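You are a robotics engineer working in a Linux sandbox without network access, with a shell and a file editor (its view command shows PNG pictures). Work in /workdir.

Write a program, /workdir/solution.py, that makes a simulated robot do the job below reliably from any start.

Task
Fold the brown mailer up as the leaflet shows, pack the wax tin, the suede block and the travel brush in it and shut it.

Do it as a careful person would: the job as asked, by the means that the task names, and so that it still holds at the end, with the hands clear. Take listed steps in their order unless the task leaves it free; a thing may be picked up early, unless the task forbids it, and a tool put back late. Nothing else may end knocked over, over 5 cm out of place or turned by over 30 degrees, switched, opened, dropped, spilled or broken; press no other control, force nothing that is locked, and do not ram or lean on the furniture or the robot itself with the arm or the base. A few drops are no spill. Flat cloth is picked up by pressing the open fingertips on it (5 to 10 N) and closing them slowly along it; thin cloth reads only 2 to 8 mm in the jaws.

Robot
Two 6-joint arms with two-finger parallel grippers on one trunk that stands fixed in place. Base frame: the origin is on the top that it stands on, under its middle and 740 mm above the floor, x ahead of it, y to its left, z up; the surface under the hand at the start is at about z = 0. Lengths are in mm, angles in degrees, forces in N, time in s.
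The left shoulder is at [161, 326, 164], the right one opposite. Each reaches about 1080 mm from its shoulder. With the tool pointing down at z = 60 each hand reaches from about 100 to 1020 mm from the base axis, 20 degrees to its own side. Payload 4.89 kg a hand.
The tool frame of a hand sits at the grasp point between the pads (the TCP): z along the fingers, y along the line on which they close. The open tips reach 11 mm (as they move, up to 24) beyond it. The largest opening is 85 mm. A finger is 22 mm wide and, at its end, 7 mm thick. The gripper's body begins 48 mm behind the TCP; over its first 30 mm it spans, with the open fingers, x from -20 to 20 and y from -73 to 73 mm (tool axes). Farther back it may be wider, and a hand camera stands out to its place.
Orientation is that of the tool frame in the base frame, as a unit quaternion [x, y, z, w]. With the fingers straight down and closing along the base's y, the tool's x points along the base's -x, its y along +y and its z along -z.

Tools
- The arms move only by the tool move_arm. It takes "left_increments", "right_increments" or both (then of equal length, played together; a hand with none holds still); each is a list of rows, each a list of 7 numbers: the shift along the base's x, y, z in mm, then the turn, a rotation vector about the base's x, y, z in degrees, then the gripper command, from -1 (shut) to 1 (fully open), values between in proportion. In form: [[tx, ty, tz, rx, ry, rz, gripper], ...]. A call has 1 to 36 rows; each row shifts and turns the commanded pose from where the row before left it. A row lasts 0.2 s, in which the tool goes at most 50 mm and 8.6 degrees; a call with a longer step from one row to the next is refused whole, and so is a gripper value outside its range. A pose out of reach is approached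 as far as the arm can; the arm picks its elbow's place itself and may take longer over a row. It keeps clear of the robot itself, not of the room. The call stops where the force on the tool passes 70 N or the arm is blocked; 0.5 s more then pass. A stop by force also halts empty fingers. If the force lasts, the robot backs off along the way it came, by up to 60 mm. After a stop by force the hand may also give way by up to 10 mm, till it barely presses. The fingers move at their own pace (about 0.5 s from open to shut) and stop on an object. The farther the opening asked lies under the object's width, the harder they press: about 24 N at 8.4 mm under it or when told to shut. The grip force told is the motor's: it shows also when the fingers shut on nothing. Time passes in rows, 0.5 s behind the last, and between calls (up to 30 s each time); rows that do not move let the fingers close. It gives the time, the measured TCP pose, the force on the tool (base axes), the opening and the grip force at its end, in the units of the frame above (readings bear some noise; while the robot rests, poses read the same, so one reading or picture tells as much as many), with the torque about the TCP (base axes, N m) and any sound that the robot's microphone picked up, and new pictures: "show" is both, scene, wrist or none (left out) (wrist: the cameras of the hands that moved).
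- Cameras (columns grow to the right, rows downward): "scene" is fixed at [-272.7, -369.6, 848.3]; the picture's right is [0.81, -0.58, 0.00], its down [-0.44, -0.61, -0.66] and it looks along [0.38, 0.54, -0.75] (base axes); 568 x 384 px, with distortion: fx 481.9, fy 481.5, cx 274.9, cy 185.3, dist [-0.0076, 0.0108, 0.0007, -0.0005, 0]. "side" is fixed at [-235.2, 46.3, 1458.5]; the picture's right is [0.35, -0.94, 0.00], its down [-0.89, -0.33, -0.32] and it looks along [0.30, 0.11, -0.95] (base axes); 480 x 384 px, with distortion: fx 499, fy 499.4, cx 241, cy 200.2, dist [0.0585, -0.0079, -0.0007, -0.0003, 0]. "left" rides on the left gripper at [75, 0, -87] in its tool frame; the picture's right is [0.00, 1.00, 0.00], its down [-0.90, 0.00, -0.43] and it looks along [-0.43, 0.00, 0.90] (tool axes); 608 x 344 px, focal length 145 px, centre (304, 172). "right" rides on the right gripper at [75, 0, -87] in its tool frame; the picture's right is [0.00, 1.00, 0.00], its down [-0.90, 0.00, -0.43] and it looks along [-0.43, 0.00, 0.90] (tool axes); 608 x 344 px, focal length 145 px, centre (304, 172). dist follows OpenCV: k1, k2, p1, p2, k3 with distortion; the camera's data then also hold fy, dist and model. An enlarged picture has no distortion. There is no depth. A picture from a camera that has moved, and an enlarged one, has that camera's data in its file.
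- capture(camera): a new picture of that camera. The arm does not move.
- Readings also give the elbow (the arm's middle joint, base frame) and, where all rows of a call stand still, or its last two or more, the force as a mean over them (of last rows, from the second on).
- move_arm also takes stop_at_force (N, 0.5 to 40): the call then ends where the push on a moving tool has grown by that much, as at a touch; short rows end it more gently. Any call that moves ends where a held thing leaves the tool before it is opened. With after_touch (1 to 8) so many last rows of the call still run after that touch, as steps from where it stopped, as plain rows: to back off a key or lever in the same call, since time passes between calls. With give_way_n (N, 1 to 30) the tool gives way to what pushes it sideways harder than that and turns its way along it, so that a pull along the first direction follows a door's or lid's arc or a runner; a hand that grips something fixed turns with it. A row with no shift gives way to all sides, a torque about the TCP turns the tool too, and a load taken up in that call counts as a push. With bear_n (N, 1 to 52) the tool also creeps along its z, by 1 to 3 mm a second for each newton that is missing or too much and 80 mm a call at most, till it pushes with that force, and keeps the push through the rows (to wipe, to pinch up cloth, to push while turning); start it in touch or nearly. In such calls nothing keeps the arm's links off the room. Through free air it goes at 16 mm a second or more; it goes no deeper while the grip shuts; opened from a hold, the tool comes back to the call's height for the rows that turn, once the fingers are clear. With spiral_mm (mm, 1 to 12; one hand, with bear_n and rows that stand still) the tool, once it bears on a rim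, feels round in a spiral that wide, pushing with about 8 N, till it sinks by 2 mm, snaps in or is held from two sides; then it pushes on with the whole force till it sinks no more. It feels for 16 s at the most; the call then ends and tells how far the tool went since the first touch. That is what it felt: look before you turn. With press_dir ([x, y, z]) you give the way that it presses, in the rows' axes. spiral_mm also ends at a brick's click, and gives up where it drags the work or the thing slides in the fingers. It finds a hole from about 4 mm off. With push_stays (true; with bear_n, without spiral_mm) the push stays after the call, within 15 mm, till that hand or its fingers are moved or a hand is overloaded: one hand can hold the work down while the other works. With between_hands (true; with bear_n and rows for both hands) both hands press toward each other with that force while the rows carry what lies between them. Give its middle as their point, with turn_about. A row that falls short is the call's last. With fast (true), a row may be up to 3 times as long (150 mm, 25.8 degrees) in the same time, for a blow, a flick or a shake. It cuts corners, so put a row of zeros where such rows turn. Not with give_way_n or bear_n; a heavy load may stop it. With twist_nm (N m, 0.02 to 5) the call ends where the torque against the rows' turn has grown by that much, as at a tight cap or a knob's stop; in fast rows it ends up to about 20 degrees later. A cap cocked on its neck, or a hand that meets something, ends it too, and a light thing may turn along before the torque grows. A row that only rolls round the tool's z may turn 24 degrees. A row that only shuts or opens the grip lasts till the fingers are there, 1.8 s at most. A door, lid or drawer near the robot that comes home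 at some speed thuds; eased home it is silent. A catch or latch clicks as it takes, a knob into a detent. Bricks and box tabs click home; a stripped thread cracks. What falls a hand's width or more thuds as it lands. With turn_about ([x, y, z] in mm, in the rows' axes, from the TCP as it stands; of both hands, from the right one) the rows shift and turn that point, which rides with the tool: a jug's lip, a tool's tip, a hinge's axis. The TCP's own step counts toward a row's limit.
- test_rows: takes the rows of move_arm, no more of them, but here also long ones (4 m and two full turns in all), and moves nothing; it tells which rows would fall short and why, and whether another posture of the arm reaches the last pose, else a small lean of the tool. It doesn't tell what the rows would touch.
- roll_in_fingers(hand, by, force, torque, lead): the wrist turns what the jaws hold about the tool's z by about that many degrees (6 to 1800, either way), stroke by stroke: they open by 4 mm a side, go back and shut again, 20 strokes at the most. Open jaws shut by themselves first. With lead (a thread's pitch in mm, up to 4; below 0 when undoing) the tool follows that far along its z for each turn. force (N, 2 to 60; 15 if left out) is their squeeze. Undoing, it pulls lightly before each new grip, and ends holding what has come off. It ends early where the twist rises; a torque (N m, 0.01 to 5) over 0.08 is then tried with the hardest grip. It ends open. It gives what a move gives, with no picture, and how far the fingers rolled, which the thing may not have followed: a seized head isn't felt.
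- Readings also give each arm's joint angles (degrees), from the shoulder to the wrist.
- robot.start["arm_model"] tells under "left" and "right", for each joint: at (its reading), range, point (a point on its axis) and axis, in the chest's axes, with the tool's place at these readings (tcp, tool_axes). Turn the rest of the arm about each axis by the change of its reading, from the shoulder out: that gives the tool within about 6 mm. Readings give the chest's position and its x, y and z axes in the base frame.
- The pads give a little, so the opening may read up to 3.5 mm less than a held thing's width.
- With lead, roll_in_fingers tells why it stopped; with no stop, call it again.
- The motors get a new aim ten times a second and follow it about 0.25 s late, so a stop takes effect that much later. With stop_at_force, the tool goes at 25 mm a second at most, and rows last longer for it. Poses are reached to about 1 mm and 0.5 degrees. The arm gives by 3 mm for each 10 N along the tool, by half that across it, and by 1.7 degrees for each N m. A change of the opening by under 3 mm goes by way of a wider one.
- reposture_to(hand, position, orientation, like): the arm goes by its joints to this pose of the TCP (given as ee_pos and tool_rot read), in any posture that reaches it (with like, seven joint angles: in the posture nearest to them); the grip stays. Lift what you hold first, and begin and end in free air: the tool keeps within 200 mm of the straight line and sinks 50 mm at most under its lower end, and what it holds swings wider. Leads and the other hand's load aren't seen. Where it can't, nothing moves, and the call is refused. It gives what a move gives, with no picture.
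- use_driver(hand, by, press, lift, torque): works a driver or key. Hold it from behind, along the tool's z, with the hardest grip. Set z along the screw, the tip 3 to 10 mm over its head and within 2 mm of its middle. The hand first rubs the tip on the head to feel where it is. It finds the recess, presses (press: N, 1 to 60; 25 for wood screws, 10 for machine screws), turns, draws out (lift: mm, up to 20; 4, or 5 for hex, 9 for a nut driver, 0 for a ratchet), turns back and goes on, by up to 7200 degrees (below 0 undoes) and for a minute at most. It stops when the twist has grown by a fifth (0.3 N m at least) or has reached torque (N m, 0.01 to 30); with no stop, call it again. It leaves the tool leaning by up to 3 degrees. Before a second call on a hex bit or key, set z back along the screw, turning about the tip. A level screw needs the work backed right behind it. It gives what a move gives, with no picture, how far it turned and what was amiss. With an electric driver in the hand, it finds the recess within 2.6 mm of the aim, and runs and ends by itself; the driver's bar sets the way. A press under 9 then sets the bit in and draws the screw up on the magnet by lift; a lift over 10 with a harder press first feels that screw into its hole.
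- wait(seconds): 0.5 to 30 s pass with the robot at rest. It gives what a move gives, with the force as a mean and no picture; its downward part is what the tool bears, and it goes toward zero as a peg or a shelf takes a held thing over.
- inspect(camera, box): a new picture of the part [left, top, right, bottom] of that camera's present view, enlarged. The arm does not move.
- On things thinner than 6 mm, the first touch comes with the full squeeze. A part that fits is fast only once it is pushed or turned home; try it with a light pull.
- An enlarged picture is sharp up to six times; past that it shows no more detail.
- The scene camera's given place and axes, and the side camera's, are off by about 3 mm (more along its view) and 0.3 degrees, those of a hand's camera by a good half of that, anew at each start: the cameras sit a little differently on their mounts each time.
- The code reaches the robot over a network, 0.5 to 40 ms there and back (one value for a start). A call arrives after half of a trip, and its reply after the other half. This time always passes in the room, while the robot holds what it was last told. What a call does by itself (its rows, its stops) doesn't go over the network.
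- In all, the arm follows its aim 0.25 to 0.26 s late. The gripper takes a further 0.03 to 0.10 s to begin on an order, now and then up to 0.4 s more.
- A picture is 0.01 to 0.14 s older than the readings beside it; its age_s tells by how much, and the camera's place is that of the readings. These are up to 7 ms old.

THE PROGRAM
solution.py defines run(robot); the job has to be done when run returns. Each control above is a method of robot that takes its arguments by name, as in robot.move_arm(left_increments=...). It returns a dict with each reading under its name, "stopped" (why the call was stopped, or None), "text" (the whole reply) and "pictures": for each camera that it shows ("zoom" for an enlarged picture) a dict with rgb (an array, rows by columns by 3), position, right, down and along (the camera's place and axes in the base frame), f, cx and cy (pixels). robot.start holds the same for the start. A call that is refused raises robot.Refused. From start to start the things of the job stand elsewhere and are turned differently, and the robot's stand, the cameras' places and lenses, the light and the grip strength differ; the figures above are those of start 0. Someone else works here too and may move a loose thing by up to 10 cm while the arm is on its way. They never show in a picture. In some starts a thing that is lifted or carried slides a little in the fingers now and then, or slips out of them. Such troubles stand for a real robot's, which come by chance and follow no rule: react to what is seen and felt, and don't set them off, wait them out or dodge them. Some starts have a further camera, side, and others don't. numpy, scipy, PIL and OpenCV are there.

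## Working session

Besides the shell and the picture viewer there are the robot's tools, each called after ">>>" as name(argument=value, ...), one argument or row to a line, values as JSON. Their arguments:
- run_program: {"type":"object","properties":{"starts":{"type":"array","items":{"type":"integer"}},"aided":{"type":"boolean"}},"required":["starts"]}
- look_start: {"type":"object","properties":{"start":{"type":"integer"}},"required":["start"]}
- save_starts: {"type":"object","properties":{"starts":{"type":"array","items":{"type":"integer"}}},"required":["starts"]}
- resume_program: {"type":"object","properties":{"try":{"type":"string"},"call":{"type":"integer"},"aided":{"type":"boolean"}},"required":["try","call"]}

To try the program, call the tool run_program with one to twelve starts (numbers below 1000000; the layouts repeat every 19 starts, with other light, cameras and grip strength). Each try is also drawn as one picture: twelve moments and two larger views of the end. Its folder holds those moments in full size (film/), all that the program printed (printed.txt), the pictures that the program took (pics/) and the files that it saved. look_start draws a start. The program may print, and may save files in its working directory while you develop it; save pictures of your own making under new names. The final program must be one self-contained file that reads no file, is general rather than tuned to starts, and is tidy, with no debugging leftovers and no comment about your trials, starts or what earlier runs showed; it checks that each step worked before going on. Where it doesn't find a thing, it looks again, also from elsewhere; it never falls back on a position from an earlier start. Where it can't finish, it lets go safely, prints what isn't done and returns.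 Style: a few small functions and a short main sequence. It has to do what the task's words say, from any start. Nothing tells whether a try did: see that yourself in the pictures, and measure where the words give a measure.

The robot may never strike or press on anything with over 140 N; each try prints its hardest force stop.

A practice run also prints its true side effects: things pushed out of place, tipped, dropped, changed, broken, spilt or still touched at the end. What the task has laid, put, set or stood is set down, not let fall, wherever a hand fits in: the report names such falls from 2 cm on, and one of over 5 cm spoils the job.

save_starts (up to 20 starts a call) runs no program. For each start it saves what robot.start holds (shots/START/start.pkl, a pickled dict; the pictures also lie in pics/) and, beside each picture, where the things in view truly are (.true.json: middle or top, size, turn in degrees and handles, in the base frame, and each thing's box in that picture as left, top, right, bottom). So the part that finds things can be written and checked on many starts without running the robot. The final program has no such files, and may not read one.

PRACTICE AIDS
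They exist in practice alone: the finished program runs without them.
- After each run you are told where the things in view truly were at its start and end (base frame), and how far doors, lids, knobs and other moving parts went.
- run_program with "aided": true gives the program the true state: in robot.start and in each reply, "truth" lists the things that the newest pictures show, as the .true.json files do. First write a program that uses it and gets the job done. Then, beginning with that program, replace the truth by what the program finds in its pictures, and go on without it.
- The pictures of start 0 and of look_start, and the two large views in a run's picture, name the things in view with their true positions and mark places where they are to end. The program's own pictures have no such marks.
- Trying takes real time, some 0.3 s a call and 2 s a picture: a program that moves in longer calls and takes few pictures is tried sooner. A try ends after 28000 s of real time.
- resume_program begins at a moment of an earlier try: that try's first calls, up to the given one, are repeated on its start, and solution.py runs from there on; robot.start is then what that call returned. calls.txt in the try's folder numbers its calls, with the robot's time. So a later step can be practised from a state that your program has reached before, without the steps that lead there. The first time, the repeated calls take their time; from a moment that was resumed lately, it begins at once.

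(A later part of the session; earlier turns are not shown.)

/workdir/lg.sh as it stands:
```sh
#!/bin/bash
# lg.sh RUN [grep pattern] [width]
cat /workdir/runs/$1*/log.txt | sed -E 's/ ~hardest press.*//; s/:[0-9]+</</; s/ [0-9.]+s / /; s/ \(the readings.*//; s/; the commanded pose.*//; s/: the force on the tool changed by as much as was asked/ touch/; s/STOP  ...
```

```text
truly, at the end (base frame, mm): brown mailer middle [244.0, -20.0, 1.0], turned -87.0 degrees; brown mailer inside top [248.0, -20.0, 2.0], turned -87.0 degrees; suede block middle [273.0, -34.0, 10.0], turned -88.0 degrees; travel brush middle [243.0, 10.0, 13.0], turned -177.0 degrees; brown mailer left wall top middle [240.0, 64.0, 63.0], turned to 86.2 degrees (shut 90.0, open 0.0); brown mailer right wall top middle [247.0, -104.0, 63.0], turned to 85.1 degrees (shut 90.0, open 0.0); brown mailer left back ear middle [267.0, 65.0, 30.0], turned to 89.4 degrees (shut 90.0, open 0.0); brown mailer right back ear middle [275.0, -102.0, 30.0], turned to 89.4 degrees (shut 90.0, open 0.0); brown mailer left lid wing middle [242.0, 56.0, 39.0], turned to 92.5 degrees (shut 90.0, open 0.0); brown mailer right lid wing middle [249.0, -96.0, 39.0], turned to 92.8 degrees (shut 90.0, open 0.0); brown mailer left outer wall middle [240.0, 66.0, 32.0], turned to 89.6 degrees (shut 90.0, open 0.0); brown mailer right outer wall middle [248.0, -106.0, 32.0], turned to 89.6 degrees (shut 90.0, open 0.0); brown mailer left inner wall middle [240.0, 61.0, 33.0], turned to 93.1 degrees (shut 90.0, open 0.0); brown mailer right inner wall middle [247.0, -101.0, 33.0], turned to 94.2 degrees (shut 90.0, open 0.0); brown mailer left front ear middle [212.0, 62.0, 31.0], turned to 89.4 degrees (shut 90.0, open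 0.0); brown mailer right front ear middle [219.0, -105.0, 31.0], turned to 89.4 degrees (shut 90.0, open 0.0)
truly, parts that move: brown mailer left front ear turns from 90 (shut) to 0 (open) degrees: -0 at the start, -27.7 to 92 on the way, 89.4 at the end; brown mailer front wall turns from 90 (shut) to 0 (open) degrees: 0 at the start, 0 to 150 on the way, 88.4 at the end; brown mailer left outer wall turns from 90 (shut) to 0 (open) degrees: -0 at the start, -0 to 90.4 on the way, 89.6 at the end; brown mailer left wall top turns from 90 (shut) to 0 (open) degrees: -0 at the start, -0 to 88.2 on the way, 86.2 at the end; brown mailer left inner wall turns from 90 (shut) to 0 (open) degrees: -0 at the start, -0 to 125.3 on the way, 93.1 at the end; brown mailer right front ear turns from 90 (shut) to 0 (open) degrees: -0 at the start, -27.7 to 95.2 on the way, 89.4 at the end; brown mailer left back ear turns from 90 (shut) to 0 (open) degrees: 0 at the start, -27.7 to 144.9 on the way, 89.4 at the end; brown mailer right outer wall turns from 90 (shut) to 0 (open) degrees: -0 at the start, -0 to 90.4 on the way, 89.6 at the end
The mailer is folded, packed and shut.

start 511: the program ran to its end; ended at 580 s after 301 calls; force stops 0; side effects: none; picture: runs/062_start511/film.png
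truly, at the start (base frame, mm): brown mailer middle [170.0, -51.0, 1.0], turned -98.0 degrees; wax tin middle [170.0, -331.0, 9.0], turned -122.0 degrees; brown mailer inside top [174.0, -51.0, 2.0], turned -98.0 degrees; suede block middle [19.0, 195.0, 8.0], turned 42.0 degrees; travel brush middle [317.0, -308.0, 11.0], turned 89.0 degrees; brown mailer tuck flap middle [401.0, -85.0, 1.0], turned to -0.0 degrees (shut 90.0, open 0.0); brown mailer lid middle [326.0, -74.0, 1.0], turned to -0.0 degrees (shut 90.0, open 0.0); brown mailer left lid wing middle [342.0, 25.0, 1.0], turned to 0.0 degrees (shut 90.0, open 0.0); brown mailer back wall middle [249.0, -63.0, 1.0], turned to -0.0 degrees (shut 90.0, open 0.0); brown mailer right lid wing middle [312.0, -173.0, 1.0], turned to 0.0 degrees (shut 90.0, open 0.0); brown mailer left back ear middle [262.0, 41.0, 1.0], turned to 0.0 degrees (shut 90.0, open 0.0); brown mailer right back ear middle [232.0, -166.0, 1.0], turned to 0.0 degrees (shut 90.0, open 0.0); brown mailer left outer wall middle [187.0, 65.0, 1.0], turned to -0.0 degrees (shut 90.0, open 0.0); brown mailer left wall top middle [192.0, 98.0, 1.0], turned to -0.0 degrees (shut 90.0, open 0.0); brown mailer right outer wall middle [153.0, -167.0, 1.0], turned to -0.0 degrees (shut 90.0, open 0.0); brown mailer left inner wall middle [197.0, 130.0, 1.0], turned to -0.0 degrees (shut 90.0, open 0.0)
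truly, at the end (base frame, mm): brown mailer middle [242.0, -19.0, 1.0], turned -87.0 degrees; wax tin middle [433.0, -255.0, 9.0], turned 144.0 degrees; brown mailer inside top [246.0, -19.0, 2.0], turned -87.0 degrees; suede block middle [272.0, -32.0, 10.0], turned -88.0 degrees; brown mailer left wall top middle [238.0, 65.0, 63.0], turned to 85.5 degrees (shut 90.0, open 0.0); brown mailer right wall top middle [246.0, -102.0, 63.0], turned to 85.9 degrees (shut 90.0, open 0.0); brown mailer left back ear middle [266.0, 66.0, 31.0], turned to 89.4 degrees (shut 90.0, open 0.0); brown mailer right back ear middle [274.0, -101.0, 31.0], turned to 89.4 degrees (shut 90.0, open 0.0); brown mailer left lid wing middle [241.0, 58.0, 38.0], turned to 93.0 degrees (shut 90.0, open 0.0); brown mailer right lid wing middle [249.0, -95.0, 38.0], turned to 92.8 degrees (shut 90.0, open 0.0); brown mailer left outer wall middle [238.0, 67.0, 32.0], turned to 89.6 degrees (shut 90.0, open 0.0); brown mailer right outer wall middle [246.0, -105.0, 32.0], turned to 89.6 degrees (shut 90.0, open 0.0); brown mailer left inner wall middle [238.0, 62.0, 33.0], turned to 93.9 degrees (shut 90.0, open 0.0); brown mailer right inner wall middle [246.0, -100.0, 33.0], turned to 93.4 degrees (shut 90.0, open 0.0); brown mailer left front ear middle [210.0, 63.0, 31.0], turned to 89.4 degrees (shut 90.0, open 0.0); brown mailer right front ear middle [218.0, -104.0, 31.0], turned to 89.4 degrees (shut 90.0, open 0.0)
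truly, parts that move: brown mailer tuck flap turns from 90 (shut) to 0 (open) degrees: -0 at the start, -0 to 111.3 on the way, 85.7 at the end; brown mailer lid turns from 90 (shut) to 0 (open) degrees: -0 at the start, -82 to 93.7 on the way, 93.6 at the end; brown mailer left lid wing turns from 90 (shut) to 0 (open) degrees: 0 at the start, 0 to 172 on the way, 93 at the end; brown mailer back wall turns from 90 (shut) to 0 (open) degrees: -0 at the start, -0.1 to 154.2 on the way, 88.8 at the end; brown mailer right lid wing turns from 90 (shut) to 0 (open) degrees: 0 at the start, 0 to 172 on the way, 92.8 at the end; brown mailer left back ear turns from 90 (shut) to 0 (open) degrees: 0 at the start, -45.6 to 146.6 on the way, 89.4 at the end; brown mailer right back ear turns from 90 (shut) to 0 (open) degrees: 0 at the start, -45.6 to 149.7 on the way, 89.4 at the end; brown mailer left outer wall turns from 90 (shut) to 0 (open) degrees: -0 at the start, -0 to 90.4 on the way, 89.6 at the end
The mailer is folded, packed and shut.

start 512: the program ran to its end; ended at 650 s after 352 calls; force stops 1, the hardest at 70 N; side effects: none; picture: runs/062_start512/film.png
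truly, at the start (base frame, mm): brown mailer middle [163.0, 87.0, 1.0], turned -98.0 degrees; wax tin middle [214.0, -307.0, 9.0], turned 135.0 degrees; brown mailer inside top [167.0, 87.0, 2.0], turned -98.0 degrees; suede block middle [220.0, 367.0, 8.0], turned -56.0 degrees; travel brush middle [356.0, -197.0, 11.0], turned -60.0 degrees; mailer leaflet middle [459.0, 447.0, 133.0], turned -94.0 degrees; brown mailer right lid wing middle [306.0, -34.0, 1.0], turned to 0.0 degrees (shut 90.0, open 0.0); brown mailer tuck flap middle [394.0, 55.0, 1.0], turned to -0.0 degrees (shut 90.0, open 0.0); brown mailer lid middle [320.0, 65.0, 1.0], turned to -0.0 degrees (shut 90.0, open 0.0); brown mailer left lid wing middle [334.0, 165.0, 1.0], turned to 0.0 degrees (shut 90.0, open 0.0); brown mailer right back ear middle [226.0, -27.0, 1.0], turned to 0.0 degrees (shut 90.0, open 0.0)
truly, at the end (base frame, mm): brown mailer middle [243.0, -35.0, 1.0], turned -83.0 degrees; wax tin middle [233.0, -63.0, 11.0], turned -27.0 degrees; brown mailer inside top [247.0, -34.0, 2.0], turned -83.0 degrees; suede block middle [277.0, -47.0, 10.0], turned 97.0 degrees; travel brush middle [247.0, -4.0, 13.0], turned 6.0 degrees; brown mailer left wall top middle [234.0, 48.0, 63.0], turned to 86.3 degrees (shut 90.0, open 0.0); brown mailer right wall top middle [253.0, -118.0, 63.0], turned to 84.9 degrees (shut 90.0, open 0.0); brown mailer left back ear middle [261.0, 51.0, 30.0], turned to 89.4 degrees (shut 90.0, open 0.0); brown mailer left lid wing middle [236.0, 41.0, 38.0], turned to 92.7 degrees (shut 90.0, open 0.0); brown mailer right back ear middle [280.0, -115.0, 30.0], turned to 89.4 degrees (shut 90.0, open 0.0); brown mailer left outer wall middle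 [233.0, 51.0, 32.0], turned to 89.6 degrees (shut 90.0, open 0.0); brown mailer left inner wall middle [234.0, 46.0, 33.0], turned to 93.0 degrees (shut 90.0, open 0.0); brown mailer right lid wing middle [253.0, -111.0, 38.0], turned to 92.5 degrees (shut 90.0, open 0.0); brown mailer right outer wall middle [253.0, -120.0, 32.0], turned to 89.6 degrees (shut 90.0, open 0.0); brown mailer right inner wall middle [253.0, -115.0, 33.0], turned to 94.4 degrees (shut 90.0, open 0.0); brown mailer left front ear middle [205.0, 45.0, 31.0], turned to 89.4 degrees (shut 90.0, open 0.0)
truly, parts that move: brown mailer right lid wing turns from 90 (shut) to 0 (open) degrees: 0 at the start, 0 to 172 on the way, 92.5 at the end; brown mailer tuck flap turns from 90 (shut) to 0 (open) degrees: -0 at the start, -0 to 109.2 on the way, 87.4 at the end; brown mailer lid turns from 90 (shut) to 0 (open) degrees: -0 at the start, -77.2 to 92.1 on the way, 92 at the end; brown mailer left lid wing turns from 90 (shut) to 0 (open) degrees: 0 at the start, 0 to 172 on the way, 92.7 at the end; brown mailer right back ear turns from 90 (shut) to 0 (open) degrees: 0 at the start, -28.1 to 150.5 on the way, 89.4 at the end; brown mailer left back ear turns from 90 (shut) to 0 (open) degrees: 0 at the start, -28.1 to 151.4 on the way, 89.4 at the end; brown mailer back wall turns from 90 (shut) to 0 (open) degrees: -0 at the start, -0.1 to 150.5 on the way, 90.5 at the end; brown mailer left outer wall turns from 90 (shut) to 0 (open) degrees: -0 at the start, -0 to 90.4 on the way, 89.6 at the end
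The mailer is folded, packed and shut.

start 513: the program ran to its end; ended at 575 s after 312 calls; force stops 0; side effects: none; picture: runs/062_start513/film.png
truly, at the start (base frame, mm): brown mailer middle [52.0, 166.0, 1.0], turned -126.0 degrees; wax tin middle [133.0, -148.0, 9.0], turned -144.0 degrees; brown mailer inside top [55.0, 164.0, 2.0], turned -126.0 degrees; suede block middle [291.0, 280.0, 8.0], turned -93.0 degrees; travel brush middle [379.0, -31.0, 11.0], turned 124.0 degrees; mailer leaflet middle [517.0, 552.0, 133.0], turned -87.0 degrees; brown mailer tuck flap middle [240.0, 29.0, 1.0], turned to -0.0 degrees (shut 90.0, open 0.0); brown mailer left lid wing middle [239.0, 154.0, 1.0], turned to 0.0 degrees (shut 90.0, open 0.0); brown mailer lid middle [179.0, 73.0, 1.0], turned to -0.0 degrees (shut 90.0, open 0.0); brown mailer left back ear middle [176.0, 205.0, 1.0], turned to 0.0 degrees (shut 90.0, open 0.0); brown mailer right lid wing middle [120.0, -8.0, 1.0], turned to 0.0 degrees (shut 90.0, open 0.0)
truly, at the end (base frame, mm): brown mailer middle [244.0, -19.0, 1.0], turned -84.0 degrees; wax tin middle [233.0, -49.0, 11.0], turned 101.0 degrees; brown mailer inside top [248.0, -18.0, 2.0], turned -84.0 degrees; suede block middle [278.0, -31.0, 10.0], turned -84.0 degrees; travel brush middle [244.0, 12.0, 13.0], turned -174.0 degrees; brown mailer left wall top middle [235.0, 65.0, 63.0], turned to 86.8 degrees (shut 90.0, open 0.0); brown mailer right wall top middle [253.0, -102.0, 63.0], turned to 84.3 degrees (shut 90.0, open 0.0); brown mailer left back ear middle [263.0, 67.0, 31.0], turned to 89.4 degrees (shut 90.0, open 0.0); brown mailer left lid wing middle [238.0, 57.0, 39.0],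 turned to 92.9 degrees (shut 90.0, open 0.0); brown mailer right back ear middle [281.0, -99.0, 31.0], turned to 89.4 degrees (shut 90.0, open 0.0); brown mailer right lid wing middle [255.0, -94.0, 39.0], turned to 92.9 degrees (shut 90.0, open 0.0); brown mailer left outer wall middle [235.0, 67.0, 32.0], turned to 89.6 degrees (shut 90.0, open 0.0); brown mailer left inner wall middle [235.0, 62.0, 33.0], turned to 92.5 degrees (shut 90.0, open 0.0); brown mailer right outer wall middle [253.0, -104.0, 32.0], turned to 89.6 degrees (shut 90.0, open 0.0); brown mailer right inner wall middle [252.0, -99.0, 33.0], turned to 95.0 degrees (shut 90.0, open 0.0); brown mailer left front ear middle [207.0, 61.0, 31.0], turned to 89.4 degrees (shut 90.0, open 0.0)
truly, parts that move: brown mailer tuck flap turns from 90 (shut) to 0 (open) degrees: -0 at the start, -0 to 109.7 on the way, 87 at the end; brown mailer left lid wing turns from 90 (shut) to 0 (open) degrees: 0 at the start, 0 to 172 on the way, 92.9 at the end; brown mailer lid turns from 90 (shut) to 0 (open) degrees: -0 at the start, -75.7 to 92.4 on the way, 92.3 at the end; brown mailer left back ear turns from 90 (shut) to 0 (open) degrees: 0 at the start, -27.7 to 147.2 on the way, 89.4 at the end; brown mailer right lid wing turns from 90 (shut) to 0 (open) degrees: 0 at the start, 0 to 172 on the way, 92.9 at the end; brown mailer back wall turns from 90 (shut) to 0 (open) degrees: -0 at the start, -0.1 to 150 on the way, 88.5 at the end; brown mailer left outer wall turns from 90 (shut) to 0 (open) degrees: -0 at the start, -0.3 to 90.4 on the way, 89.6 at the end; brown mailer left wall top turns from 90 (shut) to 0 (open) degrees: -0 at the start, -0 to 89 on the way, 86.8 at the end
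The mailer is folded, packed and shut.

start 510: the program ran to its end; ended at 863 s after 448 calls; force stops 1, the hardest at 70 N; side effects: none; picture: runs/062_start510/film.png
truly, at the start (base frame, mm): brown mailer middle [39.0, -176.0, 1.0], turned 107.0 degrees; wax tin middle [5.0, 141.0, 9.0], turned 75.0 degrees; brown mailer inside top [35.0, -177.0, 2.0], turned 107.0 degrees; suede block middle [179.0, -364.0, 8.0], turned -18.0 degrees; travel brush middle [118.0, 247.0, 11.0], turned -10.0 degrees
truly, at the end (base frame, mm): brown mailer middle [228.0, -20.0, 1.0], turned -93.0 degrees; wax tin middle [213.0, -40.0, 11.0], turned 134.0 degrees; brown mailer inside top [232.0, -20.0, 2.0], turned -93.0 degrees; suede block middle [260.0, -39.0, 10.0], turned 85.0 degrees; travel brush middle [231.0, 13.0, 13.0], turned 176.0 degrees; brown mailer left wall top middle [233.0, 64.0, 63.0], turned to 84.9 degrees (shut 90.0, open 0.0); brown mailer right wall top middle [223.0, -104.0, 63.0], turned to 84.4 degrees (shut 90.0, open 0.0); brown mailer left back ear middle [260.0, 62.0, 31.0], turned to 89.4 degrees (shut 90.0, open 0.0); brown mailer left lid wing middle [234.0, 56.0, 39.0], turned to 93.1 degrees (shut 90.0, open 0.0); brown mailer right lid wing middle [226.0, -97.0, 39.0], turned to 92.7 degrees (shut 90.0, open 0.0); brown mailer left outer wall middle [233.0, 66.0, 32.0], turned to 89.6 degrees (shut 90.0, open 0.0); brown mailer left inner wall middle [232.0, 61.0, 33.0], turned to 94.4 degrees (shut 90.0, open 0.0); brown mailer right outer wall middle [223.0, -106.0, 32.0], turned to 89.6 degrees (shut 90.0, open 0.0); brown mailer right inner wall middle [223.0, -101.0, 33.0], turned to 94.9 degrees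 (shut 90.0, open 0.0); brown mailer left front ear middle [204.0, 65.0, 31.0], turned to 89.4 degrees (shut 90.0, open 0.0); brown mailer right front ear middle [194.0, -102.0, 31.0], turned to 89.4 degrees (shut 90.0, open 0.0)
truly, parts that move: brown mailer front wall turns from 90 (shut) to 0 (open) degrees: 0 at the start, 0 to 148.5 on the way, 87.5 at the end; brown mailer left front ear turns from 90 (shut) to 0 (open) degrees: -0 at the start, -25.8 to 93.5 on the way, 89.4 at the end; brown mailer right front ear turns from 90 (shut) to 0 (open) degrees: -0 at the start, -25.8 to 94.8 on the way, 89.4 at the end; brown mailer left outer wall turns from 90 (shut) to 0 (open) degrees: -0 at the start, -0.1 to 90.4 on the way, 89.6 at the end; brown mailer left wall top turns from 90 (shut) to 0 (open) degrees: -0 at the start, -0 to 88 on the way, 84.9 at the end; brown mailer left inner wall turns from 90 (shut) to 0 (open) degrees: -0 at the start, -0.1 to 125.1 on the way, 94.4 at the end; brown mailer right outer wall turns from 90 (shut) to 0 (open) degrees: -0 at the start, -0 to 90.4 on the way, 89.6 at the end; brown mailer right back ear turns from 90 (shut) to 0 (open) degrees: 0 at the start, -27.7 to 146.7 on the way, 89.4 at the end
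The mailer is folded, packed and shut.

start 505: the program ran to its end; ended at 695 s after 379 calls; force stops 0; side effects: none; picture: runs/062_start505/film.png
truly, at the start (base frame, mm): brown mailer middle [222.0, -91.0, 1.0], turned 87.0 degrees; wax tin middle [122.0, 287.0, 9.0], turned 106.0 degrees; brown mailer inside top [218.0, -90.0, 2.0], turned 87.0 degrees; suede block middle [248.0, -439.0, 8.0], turned 70.0 degrees; travel brush middle [22.0, 124.0, 11.0], turned 173.0 degrees; brown mailer left front ear middle [295.0, -199.0, 1.0], turned to -0.0 degrees (shut 90.0, open 0.0); brown mailer left inner wall middle [213.0, -273.0, 1.0], turned to -0.0 degrees (shut 90.0, open 0.0); brown mailer left wall top middle [215.0, -241.0, 1.0], turned to -0.0 degrees (shut 90.0, open 0.0); brown mailer left outer wall middle [216.0, -207.0, 1.0], turned to -0.0 degrees (shut 90.0, open 0.0); brown mailer front wall middle [301.0, -94.0, 1.0], turned to -0.0 degrees (shut 90.0, open 0.0); brown mailer right front ear middle [305.0, 10.0, 1.0], turned to -0.0 degrees (shut 90.0, open 0.0)
truly, at the end (base frame, mm): brown mailer middle [259.0, -10.0, 1.0], turned -90.0 degrees; wax tin middle [247.0, -34.0, 11.0], turned -83.0 degrees; brown mailer inside top [263.0, -10.0, 2.0], turned -90.0 degrees; suede block middle [293.0, -23.0, 10.0], turned 91.0 degrees; travel brush middle [262.0, 24.0, 13.0], turned 1.0 degrees; brown mailer left wall top middle [258.0, 74.0, 63.0], turned to 87.3 degrees (shut 90.0, open 0.0); brown mailer right wall top middle [260.0, -94.0, 63.0], turned to 85.2 degrees (shut 90.0, open 0.0); brown mailer left back ear middle [285.0, 74.0, 30.0], turned to 89.4 degrees (shut 90.0, open 0.0); brown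 mailer left lid wing middle [259.0, 66.0, 39.0], turned to 92.8 degrees (shut 90.0, open 0.0); brown mailer right back ear middle [286.0, -93.0, 30.0], turned to 89.4 degrees (shut 90.0, open 0.0); brown mailer right lid wing middle [260.0, -87.0, 39.0], turned to 92.1 degrees (shut 90.0, open 0.0); brown mailer left outer wall middle [258.0, 76.0, 32.0], turned to 89.6 degrees (shut 90.0, open 0.0); brown mailer left inner wall middle [258.0, 71.0, 33.0], turned to 92.0 degrees (shut 90.0, open 0.0); brown mailer right outer wall middle [260.0, -96.0, 32.0], turned to 89.6 degrees (shut 90.0, open 0.0); brown mailer right inner wall middle [260.0, -91.0, 33.0], turned to 94.1 degrees (shut 90.0, open 0.0); brown mailer left front ear middle [229.0, 73.0, 31.0], turned to 89.4 degrees (shut 90.0, open 0.0)
truly, parts that move: brown mailer left front ear turns from 90 (shut) to 0 (open) degrees: -0 at the start, -27.7 to 95.1 on the way, 89.4 at the end; brown mailer left inner wall turns from 90 (shut) to 0 (open) degrees: -0 at the start, -0 to 125.1 on the way, 92 at the end; brown mailer left wall top turns from 90 (shut) to 0 (open) degrees: -0 at the start, -0 to 88.8 on the way, 87.3 at the end; brown mailer left outer wall turns from 90 (shut) to 0 (open) degrees: -0 at the start, -0 to 90.4 on the way, 89.6 at the end; brown mailer front wall turns from 90 (shut) to 0 (open) degrees: -0 at the start, -0 to 150.1 on the way, 86.7 at the end; brown mailer right front ear turns from 90 (shut) to 0 (open) degrees: -0 at the start, -27.7 to 96 on the way, 89.4 at the end; brown mailer right inner wall turns from 90 (shut) to 0 (open) degrees: -0 at the start, -0 to 126.2 on the way, 94.1 at the end; brown mailer right wall top turns from 90 (shut) to 0 (open) degrees: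 -0 at the start, -0 to 88.7 on the way, 85.2 at the end
The mailer is folded, packed and shut.
```

```bash
cd /workdir && ./lg.sh 062_start511 'LOOK|SEARCH|set_down|lower|pick|STOP|FAILED|transfer|handle' 220 | head -120
```

```text
7 SEARCH survey<fold_tray p6 wax tin [ 170. -320.    0.] sc[0.37] err[ 0. 11.  0.] z9
7 SEARCH survey<fold_tray p6 suede block [ 20. 190.  50.] sc[0.52] err[ 1. -5.  8.] z8
7 SEARCH survey<fold_tray p6 travel brush [ 315. -305.   80.] sc[0.45] err[-2.  3. -9.] z11
11   c7 stand_by<pick L[-320 125 280]
17   c8 pick<transfer R[263 42 66]
17 LOOK relocate<pick p9 wax tin [ 167.5 -330.     0. ] sc[0.98, 0.9] err[-2.5  1.   0. ] z9
18   c10 pick<transfer R[275 41 40] e[0.1 -1.5 -2.7] o78.4
18 LOOK pick<transfer p11 wax tin [ 166.5 -330.     0. ] sc[0.97, 0.89] err[-3.5  1.   0. ] z9
21   c12 pick<transfer R[278 41 28] e[0.1 2.3 5.8] o51.1
29   c13 set_down<transfer R[152 279 28] e[0.9 2.9 5.9] o51.1
30   c14 lower<set_down R[153 275 22] e[2.3 -0.7 2.5] o51.1
31   c15 lower<set_down R[154 276 11] e[3.5 -0.4 12.2] o51.1 STOP row 5 (right hand) touch
33   c16 set_down<transfer R[153 274 85] o60.2
33 SEE set_down<transfer p17 [169 -50 262] 377/393 err[-1.1 -1.1  0.2]
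33 LOOK set_down<transfer p17 wax tin [ 419. -242.    0.] sc[1.0, 0.97] err[-0.  1.  0.] z9
327   c186 stand_by<pick L[-259 114 280]
330   c187 pick<transfer R[240 153 66]
330 LOOK relocate<pick p188 wax tin [ 418. -241.    0.] sc[1.12, 1.01] err[-1.  2.  0.] z9
331   c189 pick<transfer R[239 151 41] o78.6
331 LOOK pick<transfer p190 wax tin [ 418. -242.    0.] sc[1.14, 1.01] err[-1.  1.  0.] z9
334   c191 pick<transfer R[239 152 6] e[-0. 2. -13.3] rF[0 -1 3] o22.5 STOP row 8 (right hand): the held thing left the tool
335   c192 pick<transfer L[-257 114 280] R[240 149 18]
337   c193 pick<transfer R[241 148 67] e[2.1 -2.5 0.3]
337 LOOK relocate<pick p194 wax tin [ 397. -242.    0.] sc[1.07, 1.05] err[-0.  1.  0.] z9
340   c195 pick<transfer R[235 128 67] e[-3. -1.4 0.9]
340 LOOK relocate<pick p196 wax tin [ 396. -242.    0.] sc[1.16, 1.01] err[-1.  1.  0.] z9
341   c197 pick<transfer R[237 127 42] o78.4
341 LOOK pick<transfer p198 wax tin [ 396. -242.    0.] sc[1.13, 0.99] err[-1.  1.  0.] z9
349   c199 pick<transfer R[239 128 9] e[1.1 0.1 -9.9] o31.0 STOP row 11 (right hand): the held thing left the tool
350   c200 pick<transfer L[-257 114 280] R[237 128 20] o31.0
356   c201 set_down<transfer R[19 -14 85] o31.0
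357   c202 lower<set_down R[19 -12 84] o31.0
361   c203 lower<set_down R[19 -12 3] e[-0.2 0.6 4.9] o31.0 STOP row 19 (right hand) touch
364   c204 set_down<transfer R[20 -13 79] o40.1
364 SEE set_down<transfer p205 [248 -18 -85] 339/380 err[-0.5 -1.1  0.2]
364 LOOK set_down<transfer p205 wax tin None sc[0.0, 0.0, 0.0, 0.0]
367   c207 stand_by<pick R[239 75 283] e[-0.4 2.7 2.6]
375   c208 pick<transfer L[-193 -136 190]
378   c209 pick<transfer L[-228 -208 65] e[-2.7 0.7 1.2]
378 LOOK relocate<pick p210 suede block [ 18.5 193.   41.5] sc[1.01, 1.23] err[-0.5 -2.  -0.5] z8
379   c211 pick<transfer L[-229 -209 43]
379 LOOK pick<transfer p212 suede block [ 17.5 193.   40. ] sc[1.03, 1.22] err[-1.5 -2.  -2. ] z8
382   c213 pick<transfer L[-228 -211 21] e[1.7 -0.1 3.9] o58.1
391   c214 set_down<transfer L[-9 -27 85] e[-0.5 -1.1 3.3] o58.1
393   c215 set_down<transfer L[17 30 85] o58.1
394   c216 lower<set_down L[17 30 86] e[0.5 -1.5 5.4] o58.1
398   c217 lower<set_down L[17 30 7] e[0.9 -0.6 11.5] o58.1 STOP row 19 (left hand) touch
400   c218 set_down<transfer L[16 28 86] o66.6
400 SEE set_down<transfer p219 [248 -22 -85] 371/399 err[ 0.1  0.  -0.1]
400 LOOK set_down<transfer p219 suede block [281.1 -34.6  94. ] sc[0.91, 1.1] err[ 1.1  0.4 -1. ] z10
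404   c221 stand_by<pick L[-261 114 281]
408   c222 pick<transfer R[288 40 75]
408 LOOK relocate<pick p223 travel brush None sc[0.33, 0.34, 0.0, 0.0]
416 SEARCH relocate<pick p229 travel brush [ 370. -235.  120.] sc[0.21] err[-4.  5.  1.] z14 tilt67
418   c230 stand_by<pick L[-263 115 281]
425   c231 pick<transfer R[221 103 74]
425 LOOK relocate<pick p232 travel brush [ 370.  -238.   118.5] sc[0.32, 0.4] err[-4.   2.  -0.5] z14 tilt67
426   c233 pick<transfer R[225 103 43] o54.1
426 LOOK pick<transfer p234 travel brush [ 374.  -235.5  120. ] sc[0.24, 0.31, 0.48, 0.52] err[0.  4.5 1. ] z14 tilt67
429   c235 pick<transfer R[227 102 25] o22.1
434   c236 set_down<transfer R[-32 3 73] o22.1
435   c237 lower<set_down R[-31 4 74] o22.1
439   c238 lower<set_down R[-32 4 9] e[-0.3 0.6 4.7] o22.1 STOP row 16 (right hand) touch
441   c239 set_down<transfer R[-30 2 87] o30.9
441 SEE set_down<transfer p240 [247 -19 -85] 380/403 err[-0.6 -0.7 -0. ]
441 LOOK set_down<transfer p240 travel brush None sc[0.34, 0.4, 0.0, 0.0]
```

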